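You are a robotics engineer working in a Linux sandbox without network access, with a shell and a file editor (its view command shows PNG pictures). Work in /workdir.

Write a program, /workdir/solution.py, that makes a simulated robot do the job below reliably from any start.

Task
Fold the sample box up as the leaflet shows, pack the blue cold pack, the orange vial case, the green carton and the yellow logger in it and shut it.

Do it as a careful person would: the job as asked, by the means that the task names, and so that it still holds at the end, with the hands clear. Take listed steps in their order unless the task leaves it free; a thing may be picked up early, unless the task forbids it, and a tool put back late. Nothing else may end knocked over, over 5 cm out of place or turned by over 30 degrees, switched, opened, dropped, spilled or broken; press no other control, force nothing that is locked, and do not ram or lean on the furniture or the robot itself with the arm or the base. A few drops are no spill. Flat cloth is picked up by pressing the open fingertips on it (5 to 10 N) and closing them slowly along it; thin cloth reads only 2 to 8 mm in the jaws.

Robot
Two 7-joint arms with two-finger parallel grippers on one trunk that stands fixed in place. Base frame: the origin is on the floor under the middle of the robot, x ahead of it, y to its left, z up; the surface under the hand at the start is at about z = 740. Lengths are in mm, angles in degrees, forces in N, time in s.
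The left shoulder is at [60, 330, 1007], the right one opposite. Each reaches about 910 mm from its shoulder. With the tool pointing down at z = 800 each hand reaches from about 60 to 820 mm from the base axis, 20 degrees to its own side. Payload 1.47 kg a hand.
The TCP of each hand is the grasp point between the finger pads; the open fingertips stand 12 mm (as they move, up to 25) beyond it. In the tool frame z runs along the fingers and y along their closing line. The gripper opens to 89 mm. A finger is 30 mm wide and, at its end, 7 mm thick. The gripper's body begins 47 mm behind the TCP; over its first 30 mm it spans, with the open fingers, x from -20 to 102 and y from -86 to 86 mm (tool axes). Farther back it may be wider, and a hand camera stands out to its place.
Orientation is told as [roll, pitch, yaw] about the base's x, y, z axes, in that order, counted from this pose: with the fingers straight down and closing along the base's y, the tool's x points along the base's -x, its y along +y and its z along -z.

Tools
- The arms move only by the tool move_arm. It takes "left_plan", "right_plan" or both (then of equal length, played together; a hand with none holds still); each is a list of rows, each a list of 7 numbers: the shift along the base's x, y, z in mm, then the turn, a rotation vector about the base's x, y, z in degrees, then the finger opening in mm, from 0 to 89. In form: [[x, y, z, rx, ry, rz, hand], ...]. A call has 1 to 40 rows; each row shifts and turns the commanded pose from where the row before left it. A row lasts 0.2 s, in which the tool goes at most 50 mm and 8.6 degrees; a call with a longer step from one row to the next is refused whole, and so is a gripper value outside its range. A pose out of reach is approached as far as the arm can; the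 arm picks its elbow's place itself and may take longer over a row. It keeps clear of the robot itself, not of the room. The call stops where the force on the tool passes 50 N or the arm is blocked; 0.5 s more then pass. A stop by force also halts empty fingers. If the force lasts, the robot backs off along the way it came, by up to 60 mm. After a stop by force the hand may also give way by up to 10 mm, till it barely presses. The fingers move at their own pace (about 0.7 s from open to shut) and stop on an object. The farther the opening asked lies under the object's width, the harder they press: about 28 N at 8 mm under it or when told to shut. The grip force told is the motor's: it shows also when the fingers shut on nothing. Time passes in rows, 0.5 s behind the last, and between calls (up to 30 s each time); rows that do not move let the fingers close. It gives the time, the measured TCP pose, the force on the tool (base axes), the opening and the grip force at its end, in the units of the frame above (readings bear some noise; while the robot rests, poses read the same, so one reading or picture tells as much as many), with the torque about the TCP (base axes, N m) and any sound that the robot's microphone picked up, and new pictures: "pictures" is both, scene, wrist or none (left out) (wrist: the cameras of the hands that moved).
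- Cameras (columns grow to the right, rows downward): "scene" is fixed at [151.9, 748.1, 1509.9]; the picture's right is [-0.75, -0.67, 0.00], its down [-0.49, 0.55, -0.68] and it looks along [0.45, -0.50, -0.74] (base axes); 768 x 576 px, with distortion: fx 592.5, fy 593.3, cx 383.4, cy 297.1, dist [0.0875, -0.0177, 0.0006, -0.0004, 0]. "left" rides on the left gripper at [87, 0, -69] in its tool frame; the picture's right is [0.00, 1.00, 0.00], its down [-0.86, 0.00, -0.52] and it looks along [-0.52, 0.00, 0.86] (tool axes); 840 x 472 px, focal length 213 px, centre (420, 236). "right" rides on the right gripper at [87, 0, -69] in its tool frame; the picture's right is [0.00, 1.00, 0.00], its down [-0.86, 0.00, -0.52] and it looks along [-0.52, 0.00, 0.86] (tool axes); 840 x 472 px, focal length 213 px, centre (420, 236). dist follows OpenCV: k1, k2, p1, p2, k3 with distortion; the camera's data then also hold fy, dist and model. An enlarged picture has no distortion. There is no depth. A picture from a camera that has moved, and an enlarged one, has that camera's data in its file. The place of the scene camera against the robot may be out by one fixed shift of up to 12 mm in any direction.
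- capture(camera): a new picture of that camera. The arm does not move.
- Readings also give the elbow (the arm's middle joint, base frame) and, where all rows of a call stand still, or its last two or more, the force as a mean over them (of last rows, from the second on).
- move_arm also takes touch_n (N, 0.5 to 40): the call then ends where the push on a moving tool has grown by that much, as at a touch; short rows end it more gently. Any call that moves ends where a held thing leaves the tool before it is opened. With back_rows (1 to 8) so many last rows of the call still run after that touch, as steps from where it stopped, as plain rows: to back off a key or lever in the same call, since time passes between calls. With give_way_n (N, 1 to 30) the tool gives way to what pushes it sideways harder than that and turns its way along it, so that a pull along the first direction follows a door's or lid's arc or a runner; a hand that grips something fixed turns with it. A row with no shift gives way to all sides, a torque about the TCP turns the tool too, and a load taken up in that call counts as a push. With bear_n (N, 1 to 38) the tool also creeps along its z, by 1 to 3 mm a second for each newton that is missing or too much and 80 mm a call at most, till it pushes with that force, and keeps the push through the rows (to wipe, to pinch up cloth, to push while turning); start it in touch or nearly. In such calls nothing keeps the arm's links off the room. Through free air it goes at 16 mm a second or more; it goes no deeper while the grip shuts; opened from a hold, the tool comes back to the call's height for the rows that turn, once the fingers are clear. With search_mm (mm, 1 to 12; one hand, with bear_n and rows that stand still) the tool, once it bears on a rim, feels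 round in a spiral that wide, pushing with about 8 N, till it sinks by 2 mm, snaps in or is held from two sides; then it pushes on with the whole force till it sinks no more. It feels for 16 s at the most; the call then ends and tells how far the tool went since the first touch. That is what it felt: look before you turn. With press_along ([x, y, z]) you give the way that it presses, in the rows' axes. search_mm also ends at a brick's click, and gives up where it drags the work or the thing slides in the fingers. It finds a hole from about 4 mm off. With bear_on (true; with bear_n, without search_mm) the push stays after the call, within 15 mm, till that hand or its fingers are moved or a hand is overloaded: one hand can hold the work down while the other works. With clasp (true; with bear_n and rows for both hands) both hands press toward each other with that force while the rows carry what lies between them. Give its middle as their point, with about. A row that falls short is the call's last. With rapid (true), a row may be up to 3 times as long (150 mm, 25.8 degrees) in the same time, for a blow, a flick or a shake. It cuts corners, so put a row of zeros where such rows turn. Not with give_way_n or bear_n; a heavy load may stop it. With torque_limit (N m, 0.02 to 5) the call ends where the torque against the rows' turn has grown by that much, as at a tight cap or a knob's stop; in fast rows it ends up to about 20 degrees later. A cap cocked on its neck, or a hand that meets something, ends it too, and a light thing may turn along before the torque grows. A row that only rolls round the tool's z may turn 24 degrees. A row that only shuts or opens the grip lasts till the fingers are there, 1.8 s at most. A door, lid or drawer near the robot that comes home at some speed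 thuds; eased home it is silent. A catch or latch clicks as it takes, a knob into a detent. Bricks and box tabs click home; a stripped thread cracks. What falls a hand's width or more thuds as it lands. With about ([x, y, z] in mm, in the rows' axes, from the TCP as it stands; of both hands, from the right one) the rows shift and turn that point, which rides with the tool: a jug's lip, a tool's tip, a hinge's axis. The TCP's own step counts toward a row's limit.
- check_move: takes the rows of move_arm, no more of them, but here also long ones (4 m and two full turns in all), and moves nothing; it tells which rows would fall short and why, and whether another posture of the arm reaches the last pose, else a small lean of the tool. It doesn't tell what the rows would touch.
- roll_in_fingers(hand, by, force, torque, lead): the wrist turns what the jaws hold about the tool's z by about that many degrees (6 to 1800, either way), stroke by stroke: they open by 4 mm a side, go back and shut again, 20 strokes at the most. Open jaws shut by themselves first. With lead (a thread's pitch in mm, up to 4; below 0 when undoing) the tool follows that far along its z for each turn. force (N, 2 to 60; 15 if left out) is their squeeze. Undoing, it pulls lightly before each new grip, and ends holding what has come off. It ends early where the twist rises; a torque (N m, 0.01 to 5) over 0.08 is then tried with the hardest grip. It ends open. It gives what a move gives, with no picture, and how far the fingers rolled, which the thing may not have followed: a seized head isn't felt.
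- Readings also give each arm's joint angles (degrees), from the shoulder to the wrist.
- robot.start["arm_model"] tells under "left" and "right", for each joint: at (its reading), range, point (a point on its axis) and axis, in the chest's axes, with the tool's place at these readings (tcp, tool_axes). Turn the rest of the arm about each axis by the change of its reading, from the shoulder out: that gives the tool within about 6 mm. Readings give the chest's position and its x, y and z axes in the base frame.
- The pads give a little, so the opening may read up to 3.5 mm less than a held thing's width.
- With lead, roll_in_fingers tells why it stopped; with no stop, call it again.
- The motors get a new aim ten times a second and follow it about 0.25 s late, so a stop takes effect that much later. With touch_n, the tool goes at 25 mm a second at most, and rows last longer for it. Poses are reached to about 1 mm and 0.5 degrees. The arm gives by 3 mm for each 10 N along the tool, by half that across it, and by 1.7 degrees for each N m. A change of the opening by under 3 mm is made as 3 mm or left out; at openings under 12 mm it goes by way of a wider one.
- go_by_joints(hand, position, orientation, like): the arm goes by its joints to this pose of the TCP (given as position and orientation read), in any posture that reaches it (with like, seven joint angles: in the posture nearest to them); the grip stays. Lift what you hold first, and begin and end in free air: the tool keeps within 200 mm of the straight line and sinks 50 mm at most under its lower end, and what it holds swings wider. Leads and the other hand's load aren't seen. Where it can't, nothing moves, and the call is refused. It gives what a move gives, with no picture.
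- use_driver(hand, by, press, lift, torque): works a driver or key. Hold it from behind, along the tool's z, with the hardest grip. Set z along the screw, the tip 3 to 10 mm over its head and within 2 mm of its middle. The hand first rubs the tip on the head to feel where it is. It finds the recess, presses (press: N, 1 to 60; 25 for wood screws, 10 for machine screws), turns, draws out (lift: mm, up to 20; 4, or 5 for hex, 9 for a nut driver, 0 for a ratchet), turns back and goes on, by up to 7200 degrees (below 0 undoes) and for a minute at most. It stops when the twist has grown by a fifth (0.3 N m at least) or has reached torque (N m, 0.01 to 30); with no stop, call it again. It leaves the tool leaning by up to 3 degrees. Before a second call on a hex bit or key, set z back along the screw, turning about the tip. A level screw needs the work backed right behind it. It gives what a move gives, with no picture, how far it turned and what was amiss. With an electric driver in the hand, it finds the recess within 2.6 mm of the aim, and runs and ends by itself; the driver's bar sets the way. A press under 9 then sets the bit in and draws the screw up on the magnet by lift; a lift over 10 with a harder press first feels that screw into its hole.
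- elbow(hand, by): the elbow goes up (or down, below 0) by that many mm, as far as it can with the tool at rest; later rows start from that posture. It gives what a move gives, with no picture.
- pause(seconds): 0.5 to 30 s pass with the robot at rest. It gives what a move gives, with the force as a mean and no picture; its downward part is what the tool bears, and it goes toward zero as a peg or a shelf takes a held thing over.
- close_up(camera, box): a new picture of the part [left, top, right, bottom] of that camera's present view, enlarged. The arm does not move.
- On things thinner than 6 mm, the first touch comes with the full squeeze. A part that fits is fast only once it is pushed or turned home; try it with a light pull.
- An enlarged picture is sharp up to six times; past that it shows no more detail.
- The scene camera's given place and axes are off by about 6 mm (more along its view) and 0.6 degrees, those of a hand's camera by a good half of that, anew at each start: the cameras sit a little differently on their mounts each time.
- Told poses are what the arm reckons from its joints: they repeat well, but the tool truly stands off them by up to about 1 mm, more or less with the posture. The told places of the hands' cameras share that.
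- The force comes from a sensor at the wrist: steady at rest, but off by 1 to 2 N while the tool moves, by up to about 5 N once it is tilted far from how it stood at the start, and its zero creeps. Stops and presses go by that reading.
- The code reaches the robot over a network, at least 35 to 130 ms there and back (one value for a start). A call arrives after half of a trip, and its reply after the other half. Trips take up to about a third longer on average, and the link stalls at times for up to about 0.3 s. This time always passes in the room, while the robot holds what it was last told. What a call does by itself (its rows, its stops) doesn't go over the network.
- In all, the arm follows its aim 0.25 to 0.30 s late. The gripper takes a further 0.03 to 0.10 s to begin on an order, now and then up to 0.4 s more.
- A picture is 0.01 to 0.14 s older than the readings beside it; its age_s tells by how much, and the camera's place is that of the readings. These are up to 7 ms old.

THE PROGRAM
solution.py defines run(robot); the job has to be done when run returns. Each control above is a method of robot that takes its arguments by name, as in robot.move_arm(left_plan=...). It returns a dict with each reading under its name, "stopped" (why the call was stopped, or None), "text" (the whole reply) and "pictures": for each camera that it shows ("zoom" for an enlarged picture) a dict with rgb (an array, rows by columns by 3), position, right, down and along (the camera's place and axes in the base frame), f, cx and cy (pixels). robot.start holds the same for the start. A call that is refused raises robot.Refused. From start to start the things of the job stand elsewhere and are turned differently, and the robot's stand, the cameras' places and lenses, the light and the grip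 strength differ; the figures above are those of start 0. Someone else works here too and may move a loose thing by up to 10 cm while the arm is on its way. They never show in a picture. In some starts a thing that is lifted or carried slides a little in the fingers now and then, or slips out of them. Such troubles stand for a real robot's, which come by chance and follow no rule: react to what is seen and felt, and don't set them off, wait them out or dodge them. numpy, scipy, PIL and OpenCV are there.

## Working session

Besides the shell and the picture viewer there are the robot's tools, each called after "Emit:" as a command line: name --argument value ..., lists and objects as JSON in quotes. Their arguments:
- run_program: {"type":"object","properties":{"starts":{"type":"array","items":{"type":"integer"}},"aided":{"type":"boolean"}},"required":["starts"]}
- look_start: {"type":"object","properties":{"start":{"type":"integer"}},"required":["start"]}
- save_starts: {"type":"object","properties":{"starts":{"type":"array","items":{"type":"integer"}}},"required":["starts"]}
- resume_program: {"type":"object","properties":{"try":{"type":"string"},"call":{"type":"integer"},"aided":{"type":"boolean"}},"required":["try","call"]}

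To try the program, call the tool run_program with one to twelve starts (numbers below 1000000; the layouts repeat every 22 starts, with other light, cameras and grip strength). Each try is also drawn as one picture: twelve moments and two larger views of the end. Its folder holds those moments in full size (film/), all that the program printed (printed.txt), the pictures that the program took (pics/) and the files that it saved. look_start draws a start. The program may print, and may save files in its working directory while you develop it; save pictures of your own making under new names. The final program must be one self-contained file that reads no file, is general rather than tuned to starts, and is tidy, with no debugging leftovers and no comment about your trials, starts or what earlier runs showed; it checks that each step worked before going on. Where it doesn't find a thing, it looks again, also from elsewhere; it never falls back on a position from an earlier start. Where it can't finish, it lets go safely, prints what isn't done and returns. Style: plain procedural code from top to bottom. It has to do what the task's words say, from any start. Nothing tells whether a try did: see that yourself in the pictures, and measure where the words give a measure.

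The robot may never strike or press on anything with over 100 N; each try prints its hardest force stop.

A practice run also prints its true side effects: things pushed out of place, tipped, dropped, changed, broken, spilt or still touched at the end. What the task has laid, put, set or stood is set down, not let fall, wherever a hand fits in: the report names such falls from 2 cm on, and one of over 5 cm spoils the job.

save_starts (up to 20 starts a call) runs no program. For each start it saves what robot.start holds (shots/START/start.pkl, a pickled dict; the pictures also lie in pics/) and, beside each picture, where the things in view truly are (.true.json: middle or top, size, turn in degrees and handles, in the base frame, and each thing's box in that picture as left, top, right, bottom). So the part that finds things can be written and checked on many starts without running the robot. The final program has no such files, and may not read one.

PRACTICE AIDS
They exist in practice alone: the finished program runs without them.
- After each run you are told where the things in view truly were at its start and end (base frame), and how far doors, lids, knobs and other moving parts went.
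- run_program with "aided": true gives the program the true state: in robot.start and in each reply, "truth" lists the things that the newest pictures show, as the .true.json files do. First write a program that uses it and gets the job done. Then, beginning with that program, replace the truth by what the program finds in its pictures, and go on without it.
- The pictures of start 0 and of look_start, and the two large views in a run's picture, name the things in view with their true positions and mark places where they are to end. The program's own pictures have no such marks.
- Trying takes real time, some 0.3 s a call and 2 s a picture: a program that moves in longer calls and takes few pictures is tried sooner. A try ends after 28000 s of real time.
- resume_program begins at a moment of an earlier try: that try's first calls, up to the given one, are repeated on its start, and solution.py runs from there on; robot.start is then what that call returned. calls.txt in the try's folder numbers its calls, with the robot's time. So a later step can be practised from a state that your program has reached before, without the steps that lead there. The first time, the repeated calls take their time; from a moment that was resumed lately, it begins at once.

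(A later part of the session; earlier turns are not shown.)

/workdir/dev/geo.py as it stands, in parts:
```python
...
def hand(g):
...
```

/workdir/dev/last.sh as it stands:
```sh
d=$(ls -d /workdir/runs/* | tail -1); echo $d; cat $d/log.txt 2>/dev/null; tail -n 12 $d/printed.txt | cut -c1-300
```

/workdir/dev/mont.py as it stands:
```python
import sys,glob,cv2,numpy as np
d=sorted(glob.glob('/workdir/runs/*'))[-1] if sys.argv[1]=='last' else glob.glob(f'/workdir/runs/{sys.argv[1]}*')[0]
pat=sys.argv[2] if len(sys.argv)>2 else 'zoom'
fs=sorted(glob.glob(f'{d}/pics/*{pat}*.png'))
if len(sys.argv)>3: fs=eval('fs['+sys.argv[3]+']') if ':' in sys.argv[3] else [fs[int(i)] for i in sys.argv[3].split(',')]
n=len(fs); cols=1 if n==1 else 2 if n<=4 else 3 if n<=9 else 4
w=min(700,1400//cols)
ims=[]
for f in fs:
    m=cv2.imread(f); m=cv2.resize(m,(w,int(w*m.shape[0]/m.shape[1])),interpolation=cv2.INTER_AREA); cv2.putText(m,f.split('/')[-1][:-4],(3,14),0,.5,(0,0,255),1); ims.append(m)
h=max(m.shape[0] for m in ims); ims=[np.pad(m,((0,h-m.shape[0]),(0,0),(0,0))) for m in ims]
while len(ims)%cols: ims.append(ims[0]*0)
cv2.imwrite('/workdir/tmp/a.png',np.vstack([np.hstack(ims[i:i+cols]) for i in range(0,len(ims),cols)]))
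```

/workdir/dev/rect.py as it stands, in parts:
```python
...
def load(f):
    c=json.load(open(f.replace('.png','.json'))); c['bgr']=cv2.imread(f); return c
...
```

View /workdir/start0/pics/000_scene.png

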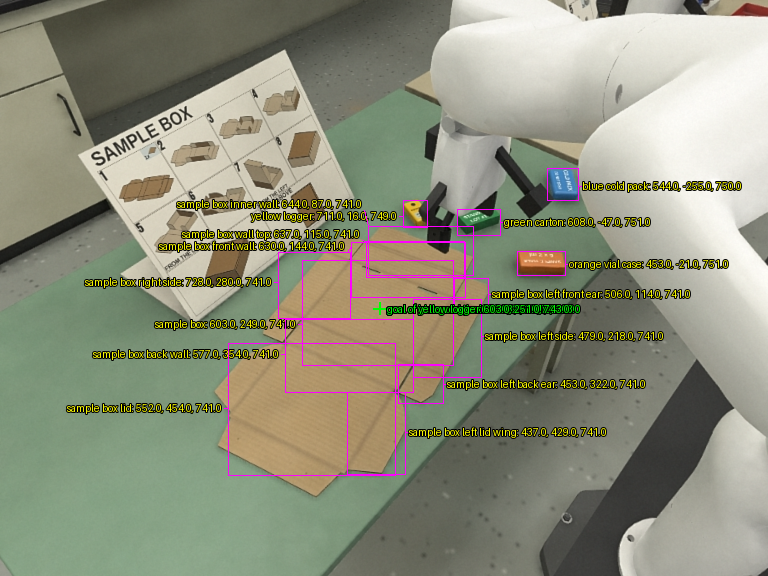

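```bash
cd /workdir; ls shots/2 shots/2/pics; python3 -c "
import json,pickle
t=json.load(open('shots/2/pics/000_scene.true.json'))
print(json.dumps(t)[:3500])
"; ls runs/015_start2; cat runs/015_start2/printed.txt | tail -30 | cut -c1-400; ls pics
```

```text
shots/2:
pics
start.pkl

shots/2/pics:
000_left.json
000_left.png
000_left.true.json
000_right.json
000_right.png
000_right.true.json
000_scene.json
000_scene.png
000_scene.true.json
{"time_s": 0.0, "things": [{"name": "sample box", "centre": [575.0, 99.0, 741.0], "size": [203.0, 163.0, 3.0], "yaw": 14.0, "tilt": 0, "foot_top_z": [740.0, 743.0], "box": [328, 300, 436, 368]}, {"name": "blue cold pack", "centre": [610.0, -240.0, 750.0], "size": [85.0, 50.0, 20.0], "yaw": -127.0, "tilt": 0, "foot_top_z": [740.0, 760.0]}, {"name": "sample box inside", "top": [575.0, 101.0, 743.0], "size": [176.0, 126.0], "yaw": 14.0}, {"name": "orange vial case", "centre": [466.0, -117.0, 751.0], "size": [80.0, 40.0, 22.0], "yaw": 153.0, "tilt": 0, "foot_top_z": [740.0, 762.0], "box": [454, 280, 487, 309]}, {"name": "green carton", "centre": [722.0, -162.0, 751.0], "size": [75.0, 35.0, 22.0], "yaw": -172.0, "tilt": 0, "foot_top_z": [740.0, 762.0], "box": [374, 238, 405, 259]}, {"name": "yellow logger", "centre": [777.0, -251.0, 749.0], "size": [34.0, 62.0, 18.0], "yaw": -8.0, "tilt": 0, "foot_top_z": [740.0, 758.0], "box": [378, 216, 402, 235]}, {"name": "sample box left back ear", "centre": [425.0, 173.0, 741.0], "handles": [[430.0, 198.0, 741.0]], "moves": "turns", "axis": [0.97, 0.24, 0.0], "pivot": [432.0, 144.0, 741.0], "now": 0.0, "shut_open": [90.0, 0.0], "box": [408, 368, 437, 392]}, {"name": "sample box left side", "centre": [451.0, 69.0, 741.0], "moves": "turns", "axis": [-0.24, 0.97, 0.0], "pivot": [477.0, 75.0, 741.0], "now":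 0.0, "shut_open": [90.0, 0.0], "box": [415, 320, 457, 373]}, {"name": "sample box back wall", "centre": [550.0, 204.0, 741.0], "moves": "turns", "axis": [0.97, 0.24, 0.0], "pivot": [556.0, 179.0, 741.0], "now": -0.0, "shut_open": [90.0, 0.0], "box": [319, 347, 414, 386]}, {"name": "sample box left lid wing", "centre": [410.0, 280.0, 741.0], "handles": [[391.0, 288.0, 741.0]], "moves": "turns", "axis": [-0.24, 0.97, 0.0], "pivot": [431.0, 281.0, 741.0], "now": 0.0, "shut_open": [90.0, 0.0], "box": [383, 387, 418, 438]}, {"name": "sample box lid", "centre": [525.0, 304.0, 741.0], "moves": "turns", "axis": [0.97, 0.24, 0.0], "pivot": [543.0, 230.0, 741.0], "now": -0.0, "shut_open": [90.0, 0.0], "box": [292, 363, 406, 440]}, {"name": "sample box left front ear", "centre": [477.0, -36.0, 741.0], "handles": [[493.0, -55.0, 741.0]], "moves": "turns", "axis": [-0.97, -0.24, 0.0], "pivot": [469.0, -7.0, 741.0], "now": -0.0, "shut_open": [90.0, 0.0], "box": [437, 304, 460, 325]}, {"name": "sample box front wall", "centre": [601.0, -6.0, 741.0], "moves": "turns", "axis": [-0.97, -0.24, 0.0], "pivot": [595.0, 20.0, 741.0], "now": -0.0, "shut_open": [90.0, 0.0], "box": [354, 286, 442, 319]}, {"name": "sample box wall top", "centre": [609.0, -35.0, 741.0], "moves": "turns", "axis": [-0.97, -0.24, 0.0], "pivot": [608.0, -31.0, 741.0], "now": -0.0, "shut_open": [90.0, 0.0], "box": [362, 286, 441, 304]}, {"name": "sample box right back ear", "centre": [674.0, 234.0, 741.0], "handles": [[664.0, 255.0, 741.0]], "moves": "turns", "axis": [0.97, 0.24, 0.0], "pivot": [682.0, 206.0, 741.0], "now": 0.0, "shut_open": [90.0, 0.0], "box": [301, 341, 327, 364]}, {"name": "sample box lid flap", "centre": [501.0, 400.0, 741.0], "handles": [[498.0, 414.0, 741.0]], "moves": "turns", "axis": [0.97, 0.24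, 0.0], "pivot": [507.0, 379.0, 741.0], "now": 0.0, "shut_open": [90.0, 0.0], "box": [291, 416, 379, 456]}]}
calls.txt
film
film.png
log.txt
pics
printed.txt
solution.py
```

```bash
cd /workdir; ls runs/002_start0/pics runs/003_start0/pics runs/005_start0/pics runs/006_start0/pics tmp | head -100; cat runs/013_start2/solution.py | tail -60
```

```text
runs/002_start0/pics:
000_left.json
000_left.png
000_right.json
000_right.png
000_scene.json
000_scene.png
001_zoom.json
001_zoom.png
002_zoom.json
002_zoom.png
003_zoom.json
003_zoom.png
004_zoom.json
004_zoom.png
005_zoom.json
005_zoom.png
006_zoom.json
006_zoom.png

runs/003_start0/pics:
000_left.json
000_left.png
000_right.json
000_right.png
000_scene.json
000_scene.png
001_zoom.json
001_zoom.png
002_zoom.json
002_zoom.png
003_zoom.json
003_zoom.png
004_zoom.json
004_zoom.png
005_zoom.json
005_zoom.png
006_zoom.json
006_zoom.png
007_zoom.json
007_zoom.png
008_zoom.json
008_zoom.png
009_zoom.json
009_zoom.png
010_zoom.json
010_zoom.png

runs/005_start0/pics:
000_left.json
000_left.png
000_right.json
000_right.png
000_scene.json
000_scene.png
002_zoom.json
002_zoom.png
004_left.json
004_left.png
005_zoom.json
005_zoom.png
008_left.json
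008_left.png
009_zoom.json
009_zoom.png
011_left.json
011_left.png
012_zoom.json
012_zoom.png
023_left.json
023_left.png
026_left.json
026_left.png
030_left.json
030_left.png
033_left.json
033_left.png
037_left.json
037_left.png
040_left.json
040_left.png

runs/006_start0/pics:
000_left.json
000_left.png
000_right.json
000_right.png
000_scene.json
000_scene.png
007_zoom.json
007_zoom.png
010_zoom.json
010_zoom.png
014_zoom.json
014_zoom.png
017_zoom.json
017_zoom.png
023_zoom.json
023_zoom.png

def resume_init(robot,o,yaw):
    global BO,BR,CAM
    init(robot); BO=np.array([*o,740.]); BR=rv([0,0,yaw]); CAM=upd(robot.capture(camera='scene'))['pictures']['scene']
def arc(h,a0,a1,n,d,r=52,**kw):
    A=np.radians(np.linspace(a0,a1,n+1)); P=np.outer(r*(1-np.cos(A)),d)+np.outer(r*np.sin(A),[0,0,1])
    rows=[[*map(float,BR@x),0,0,0,S['grip'][h]] for x in np.diff(P,axis=0)]
    return upd(RB.move_arm(**{h+'_plan':rows},**kw))
def tipz(g): return np.interp(g,[0,20,45,70,89],[25,25,23,18,12])
def pt(h,q,p,R,**kw):
    """put tool point q at box point p"""
    Q=BR@R
    return go(h,BO+BR@np.array(p,float)-Q@np.array(q,float),Q,**kw)
def ptb(h,q):
    p,R=pose(h); return BR.T@(p+R@np.array(q,float)-BO)
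def hold(h,p,R,n=15):
    tip(h,[p[0],p[1],p[2]+100],R,g=0); tip(h,[p[0],p[1],p[2]+8])
    rel(h,[0,0,-15],5,touch_n=3); rel(h,[0,0,0],4,bear_n=n,bear_on=True,press_along=[0,0,-1])
Q={'left':[0,0,25],'right':[0,0,25]}
def tipb(h): return ptb(h,Q[h])
def qpath(h,q,ps,R,**kw):
    Qm=BR@R
    return path(h,[(BO+BR@np.array(p,float)-Qm@np.array(q,float),Qm) for p in ps],**kw)
def sidept(a,d=14,L=52.5,inter=1.5):
    """finger lower edge in (outward, z) from the hinge, for flap angle a"""
    A=np.radians(a)
    if a<=90: return np.array([L*np.cos(A)+1.5*np.sin(A)-inter,max(1.,1.5+L*np.sin(A)-d)])
    r=L-d
    return np.array([r*np.cos(A)+1.5*np.sin(A),1.5+r*np.sin(A)-1.5*np.cos(A)])
def ang(n): return [t['now'] for t in S['truth'] if t['name']=='sample box '+n][0]
def run(robot):
    init(robot); truthbox()
    tip('left',[-170,60,200],ori2R([0,0,0]),g=0)
    v=-10
    hold('right',[70,v,10],rv([30,0,0])@ori2R([0,0,-90]),25)
    g=89
    R=rv([0,-3,0])@ori2R([0,0,90])
    Q['left']=q=[0,g/2,tipz(g)]
    for k in range(3):
        zoom([-130,0,0]); truthbox()
        pt('left',q,[-158,v,60],R,g=g); pt('left',q,[-158,v,8],R)
        rel('left',[0,0,-20],8,touch_n=2)
        pa=list(BR@[1,0,0])
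        rel('left',[0,0,-0.3],5,bear_n=7,press_along=pa); show('  bear','left')
        arc('left',0,45,30,[1,0,0],bear_n=7,press_along=pa); show('lift','left')
        rel('left',[-25,0,0],2); zoom([-130,0,0]); truthbox(); show('  rel','left')
        if ang('left side')>10: break
    else: return
    P=lambda a:(lambda s:[-101.5-s[0],v,s[1]])(sidept(a))
    pt('left',q,[-175,v,70],R); R=ori2R([0,0,0]);Q['left']=q=[-16,0,25]
    pt('left',q,[-160,v,70],R,g=0); pt('left',q,[-160,v,2],R)
    a0=15
    for a1,wait in ((90,0),(90,20),(120,0),(120,0),(150,0),(170,0),(180,0),(180,20)):
        qpath('left',q,[P(a) for a in np.arange(a0,a1+1,5)],R,step=10); show(f'a{a1}','left')
        if wait: upd(robot.pause(seconds=wait)); show('  waited','left')
        if a1==180 and wait: zoom([-100,0,0])
        qpath('left',q,[P(a) for a in np.arange(a1,25,-10)],R,step=20); log('  rel',ang('left side'))
        upd(robot.pause(seconds=10)); log('  10s',ang('left side'))
        a0=30
    upd(robot.pause(seconds=30)); log('  40s',ang('left side'))
    upd(robot.pause(seconds=30)); zoom([-100,0,0]); show('70s','left')
```

```bash
cd /workdir; python3 dev/mont.py 002 zoom 0:4
```

```text
(no output)
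```

View /workdir/tmp/a.png

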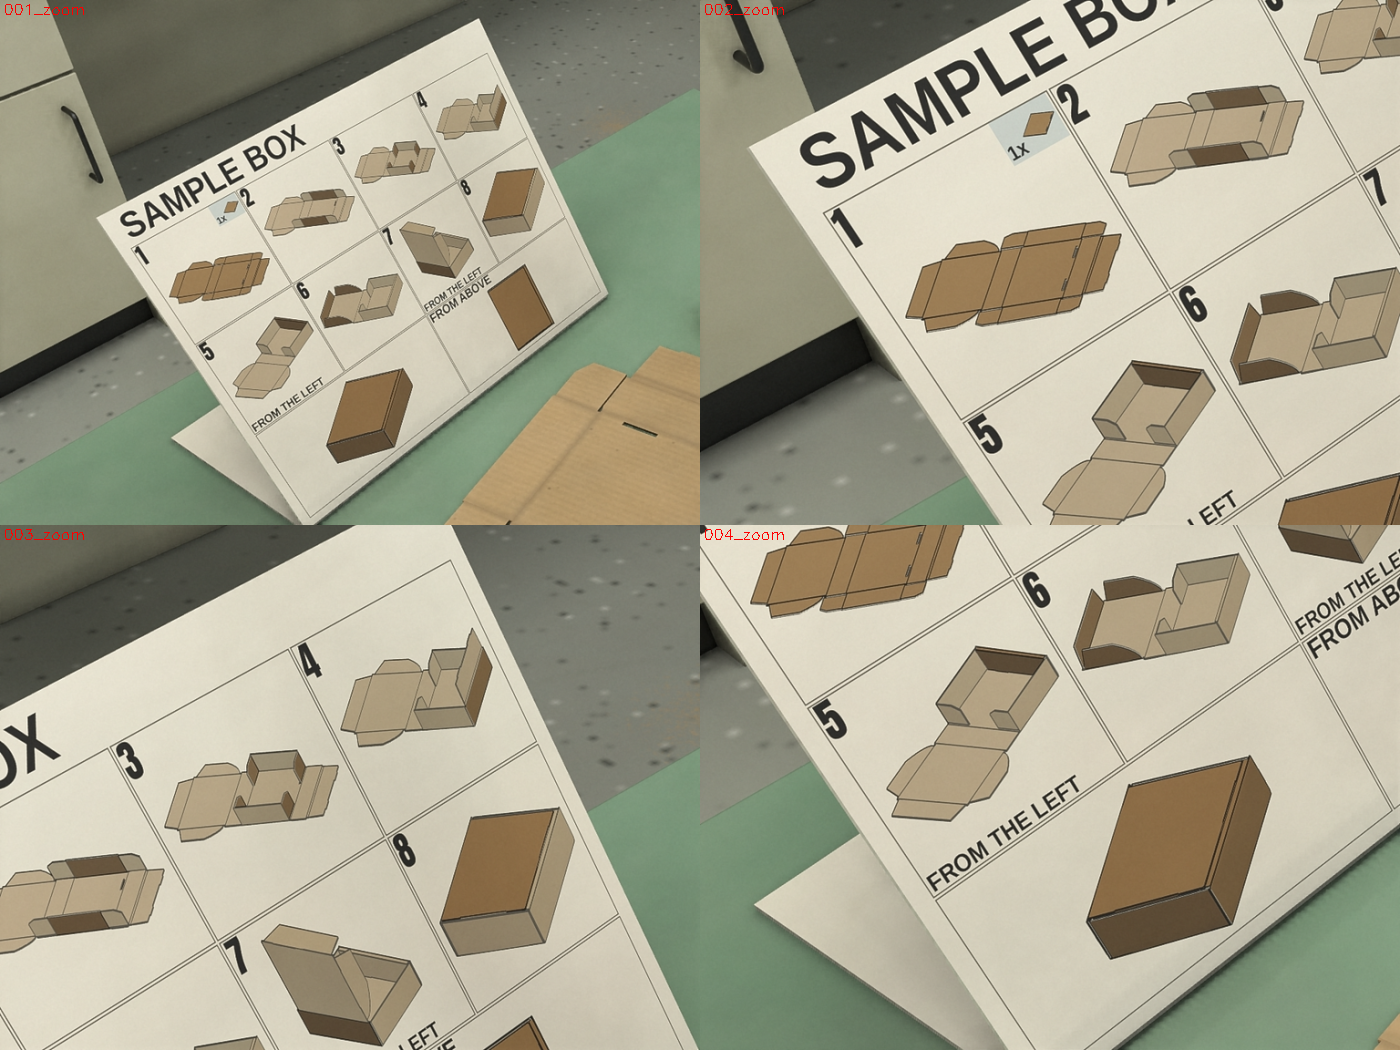

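```bash
cd /workdir
python3 - <<'EOF'
import json,glob,numpy as np
for s in range(20):
    T={}
    for f in glob.glob(f'shots/{s}/pics/*.true.json'):
        for t in json.load(open(f))['things']: T[t['name']]=t
    b=T.get('sample box')
    o=[]
    for n in('blue cold pack','orange vial case','green carton','yellow logger'):
        t=T.get(n)
        o.append('-' if not t else f"{n[0]}({t['centre'][0]:.0f},{t['centre'][1]:.0f},{t['yaw']%180:.0f} r{np.hypot(t['centre'][0]-60,t['centre'][1]+330):.0f})")
    print(s,b and (int(b['centre'][0]),int(b['centre'][1]),int(b['yaw'])),*o,[n for n in T if 'sample' not in n and n[:4] not in('blue','oran','gree','yell')])
EOF
```

```text
0 (603, 249, 14) b(544,-255,129 r490) o(453,-21,39 r500) g(608,-47,68 r617) y(711,16,68 r737) []
1 (634, 112, 21) b(660,-182,108 r618) o(542,-132,159 r521) g(480,-244,99 r429) y(550,-245,167 r497) []
2 (575, 99, 14) b(610,-240,53 r557) o(466,-117,153 r458) g(722,-162,8 r683) y(777,-251,172 r721) []
3 (503, 209, 8) b(540,-72,124 r545) o(736,-145,52 r701) g(419,-120,38 r416) y(466,-248,24 r414) []
4 (542, 142, -6) b(798,-50,144 r789) o(607,-126,98 r584) g(440,-171,140 r412) y(495,-304,179 r436) []
5 (613, 224, 36) b(447,39,9 r535) o(512,-199,57 r471) g(469,-68,85 r486) y(583,-95,101 r573) []
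6 (602, 100, -9) b(828,-143,28 r790) o(685,-290,121 r626) g(605,-155,41 r572) y(840,-252,118 r784) []
7 (563, 126, 142) b(679,-302,102 r620) o(547,-218,65 r500) g(697,-182,30 r654) y(490,-370,8 r432) []
8 (478, 212, 36) b(482,-88,39 r486) o(522,-257,155 r468) g(400,-224,0 r356) y(579,-121,85 r560) []
9 (533, 197, 3) b(535,-140,177 r512) o(677,-252,177 r622) g(734,-71,94 r722) y(482,-61,58 r500) []
10 (598, 76, -5) b(768,-186,35 r722) o(507,-241,26 r456) g(631,-201,147 r585) y(538,-358,49 r479) []
11 (650, 103, 34) b(496,-368,133 r438) o(490,-168,10 r460) g(783,-328,20 r723) y(721,-183,178 r677) []
12 (644, 158, 12) b(471,-207,90 r429) o(582,-134,67 r558) g(674,-107,151 r653) y(719,-210,161 r670) []
13 (614, 238, 6) b(632,-161,133 r596) o(637,-349,85 r577) g(784,-194,6 r737) y(604,-51,122 r611) []
14 (596, 205, 24) b(560,-101,73 r550) o(777,-74,46 r761) g(457,-140,134 r440) y(673,-67,120 r667) []
15 (618, 61, 14) b(573,-275,26 r516) o(832,-109,53 r803) g(712,-212,129 r663) y(678,-340,65 r618) []
16 (579, 56, -31) b(673,-195,67 r628) o(776,-221,5 r724) g(776,-100,108 r752) y(524,-207,119 r480) []
17 (562, 330, 0) b(593,0,73 r627) o(475,-64,23 r493) g(747,14,145 r768) y(715,-94,125 r696) []
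18 (639, 51, 29) b(565,-183,161 r526) o(515,-317,60 r455) g(734,-221,93 r683) y(616,-257,88 r561) []
19 (496, 255, -2) b(653,-217,114 r604) o(599,-128,6 r576) g(547,-43,73 r565) y(797,-39,121 r792) []
```

```bash
cd /workdir; cat > dev/p1_core.py <<'EOF'
"""Fold the sample box, pack its four things and shut it.

Box frame: u across the blank, v toward the lid, z up from the table; origin in the middle of the base.
A pose is (x, y, z, yaw, lean_x, lean_y, opening); the lean tells where the wrist stands off the vertical.
"""
from types import SimpleNamespace

import cv2
import numpy as np
from scipy.optimize import least_squares
from scipy.spatial.transform import Rotation

DOWN = np.diag([-1.0, 1.0, -1.0])
SIDE = {"left": 1, "right": -1}
SHOULDER = {"left": np.array([60.0, 330.0]), "right": np.array([60.0, -330.0])}

state = SimpleNamespace(robot=None, now={}, aim={}, table=740.0, edge=None, box=None, done=[])


class Failed(Exception):
    """A step could not be done."""


# ---------------------------------------------------------------- geometry

def turn(x, y, z):
    return Rotation.from_rotvec([x, y, z], degrees=True).as_matrix()


def unit(angle):
    return np.array([np.cos(np.radians(angle)), np.sin(np.radians(angle))])


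def heading(vector):
    return np.degrees(np.arctan2(vector[1], vector[0]))


def wrap(angle, period=360):
    return (angle + period / 2) % period - period / 2


def axes(pose):
    return turn(-pose[5], pose[4], 0) @ turn(0, 0, pose[3]) @ DOWN


def tip_length(opening):
    return np.interp(opening, [0, 20, 45, 60, 70, 89], [25, 25, 23, 20.5, 18, 12])


def tip_pose(point, yaw, opening, lean=(0, 0), finger=None):
    """Pose with the fingertips' middle at point, or the pad edge of the finger lying toward `finger`."""
    pose = np.array([0, 0, 0, yaw, *lean, opening], float)
    tool = axes(pose)
    across = 0 if finger is None else np.sign(tool[:2, 1] @ finger) * opening / 2
    pose[:3] = point - tool @ [0, across, tip_length(opening)]
    return pose


def box_axes():
    return turn(0, 0, state.box[2])


def box_point(u, v, z):
    return np.array([*state.box[:2], state.table]) + box_axes() @ [u, v, z]


def box_pose(point, yaw, opening, lean=(0, 0), finger=None):
    """tip_pose with everything given in the box frame."""
    flat = box_axes()[:2, :2]
    return tip_pose(box_point(*point), yaw + state.box[2], opening, flat @ lean,
                    None if finger is None else flat @ finger)


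def shifted(pose, x=0.0, y=0.0, z=0.0):
    return pose + [x, y, z, 0, 0, 0, 0]


def opened(pose, opening):
    return np.array([*pose[:6], opening])


# ---------------------------------------------------------------- moving

def note(reply):
    state.now.update(reply)
    return reply


def measured(hand):
    """The hand's pose as read; its yaw is counted on as the wrist is wound."""
    position = np.array(state.now[hand + "_position"])
    tool = Rotation.from_euler("xyz", state.now[hand + "_orientation"], degrees=True).as_matrix()
    lean = np.degrees(np.arccos(min(1, tool[2, 2]))) * unit(heading(tool[:2, 2]))
    yaw = heading((turn(lean[1], -lean[0], 0) @ tool)[:2, 0])
    wound = SIDE[hand] * (state.now[hand + "_joint angles"][6] + 180) + heading(position[:2] - SHOULDER[hand])
    opening = state.aim[hand][6] if hand in state.aim else round(state.now[hand + "_grip_width"])
    return np.array([*position, wound + wrap(yaw - wound), *lean, opening])


def force(hand):
    return np.array(state.now[hand + "_ft_force"])


def move(hand, *poses, step=45.0, loaded=False, still=0, **options):
    """Go through the poses; returns why the arm stopped early, if it did.

    With loaded, the way starts at the last aim, so that a push is kept up.
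    """
    last = state.aim[hand] if loaded else measured(hand)
    rows = []
    for pose in poses:
        change = pose - last
        swing = abs(change[3]) + np.hypot(*change[4:6])
        count = int(max(1, np.ceil(np.linalg.norm(change[:3]) / step), np.ceil(swing / 8)))
        for goal in np.linspace(last, pose, count + 1)[1:]:
            spin = Rotation.from_matrix(axes(goal) @ axes(last).T).as_rotvec(degrees=True)
            rows.append([*map(float, goal[:3] - last[:3]), *map(float, spin), float(pose[6])])
            last = goal
    rows += [[0.0] * 6 + [float(last[6])]] * still
    state.aim[hand] = last
    for first in range(0, len(rows), 40):
        reply = note(state.robot.move_arm(**{hand + "_plan": rows[first:first + 40]}, **options))
        if reply["stopped"]:
            state.aim[hand] = measured(hand)
            return reply["stopped"]
    return None


def touch(hand, way, newtons=2.0, step=1.5):
    """Creep along way until the tool meets something; tells whether it did."""
    return move(hand, shifted(measured(hand), *way), step=step, touch_n=newtons) is not None


def grip(hand, opening, loaded=False):
    move(hand, opened(state.aim[hand] if loaded else measured(hand), opening), loaded=loaded)


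def rise(hand, height):
    pose = measured(hand)
    if pose[2] < state.table + height:
        move(hand, shifted(pose, z=state.table + height - pose[2]))


def travel(hand, pose, height=110.0):
    """Go up, over and down to the pose."""
    start = measured(hand)
    top = max(state.table + height, min(start[2], pose[2]))
    way = [shifted(start, z=top - start[2])] if start[2] < top else []
    way += [shifted(pose, z=top - pose[2])] if pose[2] < top else []
    if move(hand, *way, pose):
        raise Failed("the %s arm was stopped on its way" % hand)


def unfold_arm(hand, pose):
    """Bring the arm to a pose in free air, elbow up and in line with the hand."""
    bearing = heading(pose[:2] - SHOULDER[hand])
    like = [-SIDE[hand] * bearing, 20, 0, 100, 0, 60, SIDE[hand] * (pose[3] - bearing) - 180]
    orientation = Rotation.from_matrix(axes(pose) @ DOWN).as_euler("xyz", degrees=True)
    note(state.robot.go_by_joints(hand=hand, position=pose[:3].tolist(), orientation=orientation.tolist(),
                                  like=[float(angle) for angle in like]))
    state.aim[hand] = measured(hand)


def wait(seconds):
    note(state.robot.pause(seconds=seconds))

EOF
cat > dev/dbg.py <<'EOF'

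# ================================================================ DEV ONLY
import json
np.set_printoptions(precision=1, suppress=True, linewidth=200)
LOG = open('log.txt', 'w')
def log(*a): print(*a, file=LOG, flush=True)
TR = {}
NC = [0]
SAVED = open('looks.jsonl', 'w')
_note = note
def note(reply):
    NC[0] += 1
    for t in reply.get('truth', []) or []: TR[t['name']] = t
    for l in reply.get('text', '').split('\n'):
        if any(w in l.lower() for w in ('click', 'thud', 'sound', 'crack')): log('    SOUND', NC[0] - 1, l[:150])
    return _note(reply)
def short(n): return n[11:].replace('left ', 'L').replace('right ', 'R').replace('back ', 'b').replace('front ', 'f').replace('lid ', '').replace(' wall', '')
def tang(n): return TR['sample box ' + n]['now']
def tbox():
    b = TR['sample box']; yaw = b['yaw']
    ax = [t['axis'] for n, t in TR.items() if n in [x['name'] for x in state.now.get('truth', [])] and n.endswith(('back wall', 'front wall', 'left side', 'right side'))]
    if ax: yaw += np.mean([wrap(heading(a) - yaw, 90) for a in ax]) * 0.7
    return np.array([*b['centre'][:2], yaw])
def tipb(h, finger=None):
    p = measured(h); p[6] = state.now[h + '_grip_width']; R = axes(p)
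    a = 0 if finger is None else np.sign(R[:2, 1] @ (box_axes()[:2, :2] @ finger)) * p[6] / 2
    return box_axes().T @ (p[:3] + R @ [0, a, tip_length(p[6])] - box_point(0, 0, 0))
def show(tag, h=None, finger=None, J=False):
    fresh = [t for t in state.now.get('truth', [])]
    A = ' '.join(f"{short(t['name'])}={t['now']:.0f}" for t in sorted(fresh, key=lambda t: t['name']) if 'now' in t and abs(t['now']) > 0.5)
    b = [t for t in fresh if t['name'] == 'sample box']
    bb = f"box({b[0]['centre'][0]:.0f},{b[0]['centre'][1]:.0f},{b[0]['centre'][2]-741:.0f} y{b[0]['yaw']:.0f} t{b[0]['tilt']})" if b else ''
    s = ''
    if h: s = f"{h[0]} tip{tipb(h, finger)} F{box_axes().T @ force(h)} g{state.now[h+'_grip_width']:.0f}" + (str(np.array(state.now[h + '_joint angles']).round().astype(int)) if J else '')
    log(f"#{NC[0]-1} t{state.now['t']:.0f}", tag, s, A, bb, ('STOP ' + state.now['stopped'][:70]) if state.now.get('stopped') else '')
def snap(cam):
    r = note(state.robot.capture(camera=cam))
    print(json.dumps(dict(call=NC[0] - 1, cam=cam, truth=r.get('truth'))), file=SAVED, flush=True)
    return r['pictures'][cam]
SC = []
def zoom(P=(0, 0, 20), r=130):
    if not SC: SC.append(state.robot.start['pictures'].get('scene') or snap('scene'))
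    c = SC[0]; d = box_point(*P) - np.array(c['position']); z = d @ c['along']
    x = c['cx'] + c['f'] * (d @ c['right']) / z; y = c['cy'] + c['f'] * (d @ c['down']) / z; w = r * c['f'] / z
    note(state.robot.close_up(camera='scene', box=[int(max(0, x - w * 4 / 3)), int(max(0, y - w)), int(min(768, x + w * 4 / 3)), int(min(576, y + w))]))
def begin(robot):
    state.robot = robot; note(robot.start)
    for h in SIDE: state.aim[h] = measured(h)
EOF
cat > dev/e.py <<'EOF'
def run(robot):
    begin(robot); state.box = tbox(); show('start', 'left', J=True)
    unfold_arm('left', tip_pose([450, 250, 1000], 90, 89)); show('unf', 'left', J=True)
    unfold_arm('right', tip_pose([400, -250, 1000], -180, 89)); show('unf', 'right', J=True)
    log(measured('left'), measured('right'))
    for name, (u, v), yaw, F, dyaw in (('base', (0, 40), 90, 4, -20), ('back', (0, 108), 90, 4, 20), ('side', (-128, 0), 180, 4, -10), ('base', (0, 40), 90, 7, 10)):
        snap('left'); state.box = tbox()
        travel('left', box_pose((u, v, 12), yaw, 89)); snap('left')
        touch('left', (0, 0, -20), 3); show('touch ' + name, 'left')
        move('left', shifted(measured('left'), z=-F), still=2); show('press', 'left')
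        p = state.aim['left'] + [0, 15, 0, dyaw, 0, 0, 0]
        move('left', p, loaded=True, step=4, still=2); show(f'turn {dyaw}', 'left'); log(state.now['left_torque'])
        rise('left', 150); show('up')
EOF
cat > dev/mk.sh <<'EOF'
cd /workdir; cat dev/p1_core.py $(ls dev/p[2-9]_*.py 2>/dev/null) dev/dbg.py dev/e.py > solution.py; python3 -m py_compile solution.py; rm -rf __pycache__
EOF
sh dev/mk.sh; python3 -c "
import json,glob
print(set(tuple(t['foot_top_z']) for f in glob.glob('shots/*/pics/*.true.json') for t in json.load(open(f))['things'] if t['name']=='sample box'))"
```

```text
{(740.0, 743.0)}
```

Emit:
run_program --starts '[2]' --aided true

```text
start 2: the program ran to its end; ended at 47 s after 30 calls; force stops 0; side effects: none; picture: runs/016_start2/film.png
truly, at the start (base frame, mm): sample box middle [575.0, 99.0, 741.0], turned 14.0 degrees; blue cold pack middle [610.0, -240.0, 750.0], turned -127.0 degrees; sample box inside top [575.0, 101.0, 743.0], turned 14.0 degrees; orange vial case middle [466.0, -117.0, 751.0], turned 153.0 degrees; green carton middle [722.0, -162.0, 751.0], turned -172.0 degrees; yellow logger middle [777.0, -251.0, 749.0], turned -8.0 degrees; sample box left back ear middle [425.0, 173.0, 741.0], turned to 0.0 degrees (shut 90.0, open 0.0); sample box left side middle [451.0, 69.0, 741.0], turned to 0.0 degrees (shut 90.0, open 0.0); sample box back wall middle [550.0, 204.0, 741.0], turned to -0.0 degrees (shut 90.0, open 0.0); sample box left lid wing middle [410.0, 280.0, 741.0], turned to 0.0 degrees (shut 90.0, open 0.0); sample box lid middle [525.0, 304.0, 741.0], turned to -0.0 degrees (shut 90.0, open 0.0); sample box left front ear middle [477.0, -36.0, 741.0], turned to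 -0.0 degrees (shut 90.0, open 0.0); sample box front wall middle [601.0, -6.0, 741.0], turned to -0.0 degrees (shut 90.0, open 0.0); sample box wall top middle [609.0, -35.0, 741.0], turned to -0.0 degrees (shut 90.0, open 0.0); sample box right back ear middle [674.0, 234.0, 741.0], turned to 0.0 degrees (shut 90.0, open 0.0); sample box lid flap middle [501.0, 400.0, 741.0], turned to 0.0 degrees (shut 90.0, open 0.0)
truly, at the end (base frame, mm): sample box middle [580.0, 113.0, 742.0], turned 9.0 degrees; blue cold pack middle [610.0, -240.0, 750.0], turned -127.0 degrees; sample box inside top [580.0, 114.0, 743.0], turned 9.0 degrees; orange vial case middle [466.0, -117.0, 751.0], turned 153.0 degrees; green carton middle [722.0, -162.0, 751.0], turned -172.0 degrees; sample box back wall middle [562.0, 220.0, 741.0], turned to -0.0 degrees (shut 90.0, open 0.0); sample box right side middle [707.0, 134.0, 742.0], turned to 0.0 degrees (shut 90.0, open 0.0); sample box left side middle [454.0, 92.0, 742.0], turned to 0.0 degrees (shut 90.0, open 0.0); sample box right back ear middle [689.0, 240.0, 742.0], turned to 0.0 degrees (shut 90.0, open 0.0); sample box left back ear middle [436.0, 198.0, 742.0], turned to 0.0 degrees (shut 90.0, open 0.0); sample box front wall middle [598.0, 6.0, 742.0], turned to 0.0 degrees (shut 90.0, open 0.0); sample box lid middle [546.0, 321.0, 741.0], turned to 0.0 degrees (shut 90.0, open 0.0); sample box wall top middle [603.0, -24.0, 742.0], turned to -0.0 degrees (shut 90.0, open 0.0); sample box right front ear middle [724.0, 28.0, 742.0], turned to 0.0 degrees (shut 90.0, open 0.0); sample box right lid wing middle [661.0, 344.0, 742.0], turned to 0.0 degrees (shut 90.0, open 0.0); sample box left front ear middle [472.0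, -14.0, 742.0], turned to 0.0 degrees (shut 90.0, open 0.0)
truly, parts that move: sample box left back ear turns from 90 (shut) to 0 (open) degrees: 0 at the start, 0 to 0 on the way, 0 at the end; sample box left side turns from 90 (shut) to 0 (open) degrees: 0 at the start, 0 to 0 on the way, 0 at the end; sample box back wall turns from 90 (shut) to 0 (open) degrees: -0 at the start, -0 to -0 on the way, -0 at the end; sample box left lid wing turns from 90 (shut) to 0 (open) degrees: 0 at the start, 0 to 0 on the way, 0 at the end; sample box lid turns from 90 (shut) to 0 (open) degrees: -0 at the start, -0 to -0 on the way, 0 at the end; sample box left front ear turns from 90 (shut) to 0 (open) degrees: -0 at the start, -0 to -0 on the way, 0 at the end; sample box front wall turns from 90 (shut) to 0 (open) degrees: -0 at the start, -0 to -0 on the way, 0 at the end; sample box wall top turns from 90 (shut) to 0 (open) degrees: -0 at the start, -0 to -0 on the way, -0 at the end
```

```bash
cd /workdir; sh dev/last.sh
```

```text
/workdir/runs/016_start2
#0 t0 start l tip[-120.3   80.8  247. ] F[0. 0. 0.] g89[  40  -11  -13  123   -3   68 -152]  box(575,99,0 y14 t0) 
#1 t2 unf l tip[-85.2 176.3 260.2] F[0.2 0.1 0. ] g89[ 13 -15  -1 125   0  70 -78]  box(575,99,0 y14 t0) 
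#2 t6 unf r tip[-254.  -296.3  259.8] F[0.1 0.2 0.5] g89[ 13 -25   0 134   0  72  13]  box(575,99,0 y14 t0) 
[ 450.   249.8 1011.5   90.     0.     0.1   89. ] [ 399.8 -249.7 1011.9 -180.2    0.1    0.1   89. ]
#6 t11 touch base l tip[-0.2 40.1  3.1] F[0.3 0.  0.5] g89  box(576,99,0 y14 t0) STOP stopped in row 9 (left hand): the force on the tool changed by as much
#7 t12 press l tip[ 0.2 39.8  3. ] F[-2.1  1.8  7.1] g89  box(576,99,0 y14 t0) 
#8 t14 turn -20 l tip[ 4.3 52.7  2.7] F[-1.4 -0.7  7.4] g89  box(576,107,0 y12 t0) 
[0.0, 0.11, -0.03]
#9 t16 up   box(576,107,1 y12 t0) 
#13 t20 touch back l tip[ -0.2 108.3   3.1] F[-0.6  0.   0.8] g89  box(576,107,0 y12 t0) STOP stopped in row 9 (left hand): the force on the tool changed by as much
#14 t21 press l tip[ -0.1 108.2   2.9] F[-1.8  1.6  7.2] g89  box(576,107,0 y12 t0) 
#15 t23 turn 20 l tip[  3.1 121.6   2.9] F[-1.7 -0.2  6.2] g89  box(577,107,0 y12 t0) 
[0.0, 0.07, -0.08]
#16 t25 up   box(577,107,1 y12 t0) 
#20 t31 touch side l tip[-126.5    0.6    3.1] F[-0.4  0.1  0.4] g89  box(577,107,1 y12 t0) STOP stopped in row 8 (left hand): the force on the tool changed by as much
#21 t32 press l tip[-126.4    0.5    2.8] F[-1.4  2.5  7.3] g89  box(577,107,0 y12 t0) 
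#22 t34 turn -10 l tip[-123.    13.3    2.4] F[-0.5 -0.8  5.1] g90  box(579,107,0 y8 t0) 
[-0.09, -0.01, 0.1]
#23 t36 up   box(579,108,1 y8 t0) 
#27 t42 touch base l tip[ 1.1 39.5  3.1] F[0.4 0.1 0.2] g89  box(579,108,0 y8 t0) STOP stopped in row 9 (left hand): the force on the tool changed by as much
#28 t43 press l tip[ 1.6 39.2  2.9] F[-3.4  3.2 12. ] g89  box(579,107,0 y8 t0) 
#29 t45 turn 10 l tip[ 4.  50.1  2.6] F[-1.  -3.6  9.3] g89  box(581,112,0 y9 t0) 
[0.06, 0.17, -0.01]
#30 t46 up   box(580,113,1 y9 t0) 
```

```bash
cd /workdir
cat > dev/p3_steps.py <<'EOF'
# ---------------------------------------------------------------- folding

ACROSS, ALONG = np.array([1.0, 0.0]), np.array([0.0, 1.0])
FACING_LID = {"left": 270, "right": -90}
FACING_FRONT = {"left": 90, "right": -270}


def hold(hand, v):
    """Press the card on the table with both fingertips, leaning away from the other hand."""
    yaw = FACING_LID[hand] if hand == "left" else FACING_FRONT[hand]
    travel(hand, box_pose((0, v, 20), yaw, 50, lean=25 * SIDE[hand] * ALONG), height=130)
    if not touch(hand, (0, 0, -22), 3):
        raise Failed("the card was not felt under the holding hand")
    move(hand, still=5, bear_n=25, bear_on=True, press_along=[0, 0, -1])


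def flap_pose(flap, out, z, opening, tilt=3.0):
    """Pose with the working pad's edge `out` mm outside the flap's crease and z above the table."""
    return box_pose((*(flap.crease - out * flap.inward), z), flap.yaw, opening, -tilt * flap.inward, -flap.inward)


def flap_contact(flap, angle):
    """Where the pad's edge stands (out, z) to hold the flap at that angle."""
    cos, sin = unit(angle)
    below = np.interp(angle, [45, 90], [10, 15])
    if angle <= 90:
        return flap.length * cos + 1.5 * sin - 1.5, max(1.0, flap.length * sin - below)
    radius = flap.length - below
    return radius * cos + 1.5 * sin, 1.5 + radius * sin - 1.5 * cos


def pry(hand, flap):
    """Lift a flat flap by the pad's friction on its edge, far enough for it to stay off the table."""
    for _ in range(10):
        travel(hand, flap_pose(flap, flap.length + 30, 70, 89), height=80)
        look_at_box(hand)
        move(hand, flap_pose(flap, flap.length + 7, 20, 89), flap_pose(flap, flap.length + 7, 7, 89))
        touch(hand, (0, 0, -12), step=1.2)
        inward = box_axes() @ [*flap.inward, 0]
        if not touch(hand, 14 * inward, step=1.0):
            continue
        start = measured(hand)
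        show('edge', hand, -flap.inward)
        radius = flap.length - PRE
        arc = [shifted(start, *((flap.length - radius * cos) * inward + [0, 0, radius * sin]))
               for cos, sin in map(unit, np.linspace(0, 48, NROW))]
        move(hand, arc[0], still=1)
        show('pre', hand, -flap.inward)
        move(hand, *arc[1:], loaded=True, still=3)
        show('top', hand, -flap.inward)
        pushing = force(hand)
        move(hand, shifted(state.aim[hand], *(-32 * inward)), loaded=True, step=12, still=3)
        show('rel', hand, -flap.inward)
        if (force(hand) - pushing) @ inward > 0.5:
            return
    raise Failed("the %s would not come off the table" % flap.name)


def fold_over(hand, flap, angle, seconds):
    """Push a flap that stands off the table over to the angle and keep it there, so that the crease sets."""
    angles = np.arange(10, angle + 1, 5.0)
    openings = np.interp(angles, [50, 90], [60, 30]).round(-1)
    way = [flap_pose(flap, *flap_contact(flap, a), opening, 5) for a, opening in zip(angles, openings)]
    move(hand, flap_pose(flap, flap.length + 8, 35, 60, 5), flap_pose(flap, flap.length + 8, 1.5, 60, 5))
    move(hand, *way, still=2)
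    show('over', hand, -flap.inward)
    wait(seconds)
    back = [pose for pose, a in zip(way, angles) if a >= 0.55 * angle][::-2]
    move(hand, *back, shifted(back[-1], z=45), loaded=True)


def side_flap(sign):
    return SimpleNamespace(name="side wall", crease=np.array([101.5 * sign, 25]), inward=-sign * ACROSS,
                           length=52.8, yaw=270)


def raise_side(sign):
    flap = side_flap(sign)
    pry("left", flap)
    fold_over("left", flap, 130, 20)
    rise("left", 150)
    look_at_box("left")
    show('side done', 'left')


def carry_box(hand, *places):
    """Slide the box, held by a wall, through the places (x, y, yaw)."""
    start, was = measured(hand), state.box
    way = []
    for place in places:
        for x, y, yaw in np.linspace(state.box, place, 2 + int(abs(place[2] - state.box[2]) / 4))[1:]:
            offset = turn(0, 0, yaw - was[2])[:2, :2] @ (start[:2] - was[:2])
            way.append(np.array([*(offset + [x, y]), start[2] + 1.5, start[3] + yaw - was[2], 0, 0, 0]))
        state.box = np.array(place, float)
    if move(hand, *way, step=20):
        raise Failed("the box met something while it was slid")


def fold_ear(hand, sign, angle=170, seconds=8):
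    """Sweep an ear round its crease with the shut fingers: back ears by the left hand, front ears by the right."""
    end = SIDE[hand]
    yaw = FACING_LID[hand] if hand == "left" else FACING_FRONT[hand]

    def pose(fold, gap=0.0, z=13.0):
        cos, sin = unit(fold)
        along, normal = np.array([-sign * sin, end * cos]), np.array([sign * cos, end * sin])
        reach = 1.5 + 13 * abs(cos) + 14 * abs(sin) + gap
        point = np.array([sign * 105, end * 78]) + 34 * along + reach * normal
        return box_pose((*point, z), yaw, 0, lean=15 * end * ALONG)

    travel(hand, pose(0, 20, 75), height=110)
    move(hand, pose(0, 20), *[pose(fold) for fold in np.linspace(0, angle, 18)], still=2)
    show('ear', hand)
    wait(seconds)
    back = pose(85, 6)
    move(hand, *[pose(fold) for fold in (150, 130, 110)], back, shifted(back, z=70), loaded=True)

EOF
cat >> dev/dbg.py <<'EOF'
def look_at_box(hand):
    snap(hand); state.box = tbox()
EOF
cat > dev/e.py <<'EOF'
PRE=4.0; NROW=9
def run(robot):
    begin(robot); state.box = tbox(); show('start', 'left', J=True)
    unfold_arm('left', tip_pose([520, 300, 980], 270, 89)); show('unf', 'left', J=True)
    unfold_arm('right', tip_pose([480, -150, 980], -270, 50)); show('unf', 'right', J=True)
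    hold('right', -50); show('hold', 'right', J=True)
    raise_side(-1)
    rise('right', 130); travel('right', shifted(measured('right'), y=-150))
    look_at_box('left')
    travel('left', box_pose((-105, 25, 60), 270, 40)); move('left', box_pose((-103, 25, 28), 270, 40)); grip('left', 0); show('pinch', 'left')
    carry_box('left', (state.box[0], 180, state.box[2]), (510, 180, 0)); show('carried', 'left', J=True)
    grip('left', 30); rise('left', 150); look_at_box('left'); show('placed')
    hold('right', -50); show('hold', 'right', J=True)
    raise_side(1)
    for s in (1, -1):
        fold_ear('left', s); look_at_box('left'); show('ear done', 'left', J=True)
    zoom()
    rise('right', 130); travel('right', shifted(measured('right'), y=-80))
    hold('left', 110); show('hold', 'left', J=True)
    for s in (1, -1):
        fold_ear('right', s); look_at_box('right'); show('ear done', 'right', J=True)
    zoom()
EOF
sh dev/mk.sh
```

```text
(no output)
```

Emit:
run_program --starts '[2]' --aided true

```text
start 2: the program ran to its end; ended at 256 s after 105 calls; force stops 0; side effects: sendout back is still touched; picture: runs/017_start2/film.png
truly, at the start (base frame, mm): sample box middle [575.0, 99.0, 741.0], turned 14.0 degrees; blue cold pack middle [610.0, -240.0, 750.0], turned -127.0 degrees; sample box inside top [575.0, 101.0, 743.0], turned 14.0 degrees; orange vial case middle [466.0, -117.0, 751.0], turned 153.0 degrees; green carton middle [722.0, -162.0, 751.0], turned -172.0 degrees; yellow logger middle [777.0, -251.0, 749.0], turned -8.0 degrees; sample box left back ear middle [425.0, 173.0, 741.0], turned to 0.0 degrees (shut 90.0, open 0.0); sample box left side middle [451.0, 69.0, 741.0], turned to 0.0 degrees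 (shut 90.0, open 0.0); sample box back wall middle [550.0, 204.0, 741.0], turned to -0.0 degrees (shut 90.0, open 0.0); sample box left lid wing middle [410.0, 280.0, 741.0], turned to 0.0 degrees (shut 90.0, open 0.0); sample box lid middle [525.0, 304.0, 741.0], turned to -0.0 degrees (shut 90.0, open 0.0); sample box left front ear middle [477.0, -36.0, 741.0], turned to -0.0 degrees (shut 90.0, open 0.0); sample box front wall middle [601.0, -6.0, 741.0], turned to -0.0 degrees (shut 90.0, open 0.0); sample box wall top middle [609.0, -35.0, 741.0], turned to -0.0 degrees (shut 90.0, open 0.0); sample box right back ear middle [674.0, 234.0, 741.0], turned to 0.0 degrees (shut 90.0, open 0.0); sample box lid flap middle [501.0, 400.0, 741.0], turned to 0.0 degrees (shut 90.0, open 0.0)
truly, at the end (base frame, mm): sample box middle [578.0, 103.0, 741.0], turned 15.0 degrees; sample box inside top [578.0, 104.0, 743.0], turned 15.0 degrees; orange vial case middle [466.0, -117.0, 751.0], turned 153.0 degrees; green carton middle [722.0, -162.0, 751.0], turned -172.0 degrees; yellow logger middle [777.0, -251.0, 749.0], turned -8.0 degrees; sample box back wall middle [550.0, 207.0, 741.0], turned to -0.0 degrees (shut 90.0, open 0.0); sample box right back ear middle [641.0, 198.0, 778.0], turned to 94.2 degrees (shut 90.0, open 0.0); sample box lid middle [524.0, 307.0, 742.0], turned to 0.2 degrees (shut 90.0, open 0.0); sample box left front ear middle [482.0, -34.0, 742.0], turned to 0.0 degrees (shut 90.0, open 0.0); sample box front wall middle [606.0, -2.0, 742.0], turned to 0.0 degrees (shut 90.0, open 0.0); sample box wall top middle [614.0, -31.0, 742.0], turned to -0.0 degrees (shut 90.0, open 0.0); sample box left back ear middle [427.0, 174.0, 742.0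], turned to 0.0 degrees (shut 90.0, open 0.0); sample box inner wall middle [621.0, -59.0, 742.0], turned to -0.0 degrees (shut 90.0, open 0.0); sample box right lid wing middle [637.0, 340.0, 742.0], turned to 0.0 degrees (shut 90.0, open 0.0); sample box left lid wing middle [410.0, 280.0, 742.0], turned to 0.0 degrees (shut 90.0, open 0.0); sample box left side middle [454.0, 70.0, 742.0], turned to 0.0 degrees (shut 90.0, open 0.0)
truly, parts that move: sample box left back ear turns from 90 (shut) to 0 (open) degrees: 0 at the start, 0 to 0 on the way, 0 at the end; sample box left side turns from 90 (shut) to 0 (open) degrees: 0 at the start, 0 to 0 on the way, 0 at the end; sample box back wall turns from 90 (shut) to 0 (open) degrees: -0 at the start, -0 to -0 on the way, -0 at the end; sample box left lid wing turns from 90 (shut) to 0 (open) degrees: 0 at the start, 0 to 0 on the way, 0 at the end; sample box lid turns from 90 (shut) to 0 (open) degrees: -0 at the start, -0 to 0.2 on the way, 0.2 at the end; sample box left front ear turns from 90 (shut) to 0 (open) degrees: -0 at the start, -0 to -0 on the way, 0 at the end; sample box front wall turns from 90 (shut) to 0 (open) degrees: -0 at the start, -0 to -0 on the way, 0 at the end; sample box wall top turns from 90 (shut) to 0 (open) degrees: -0 at the start, -0 to -0 on the way, -0 at the end
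```

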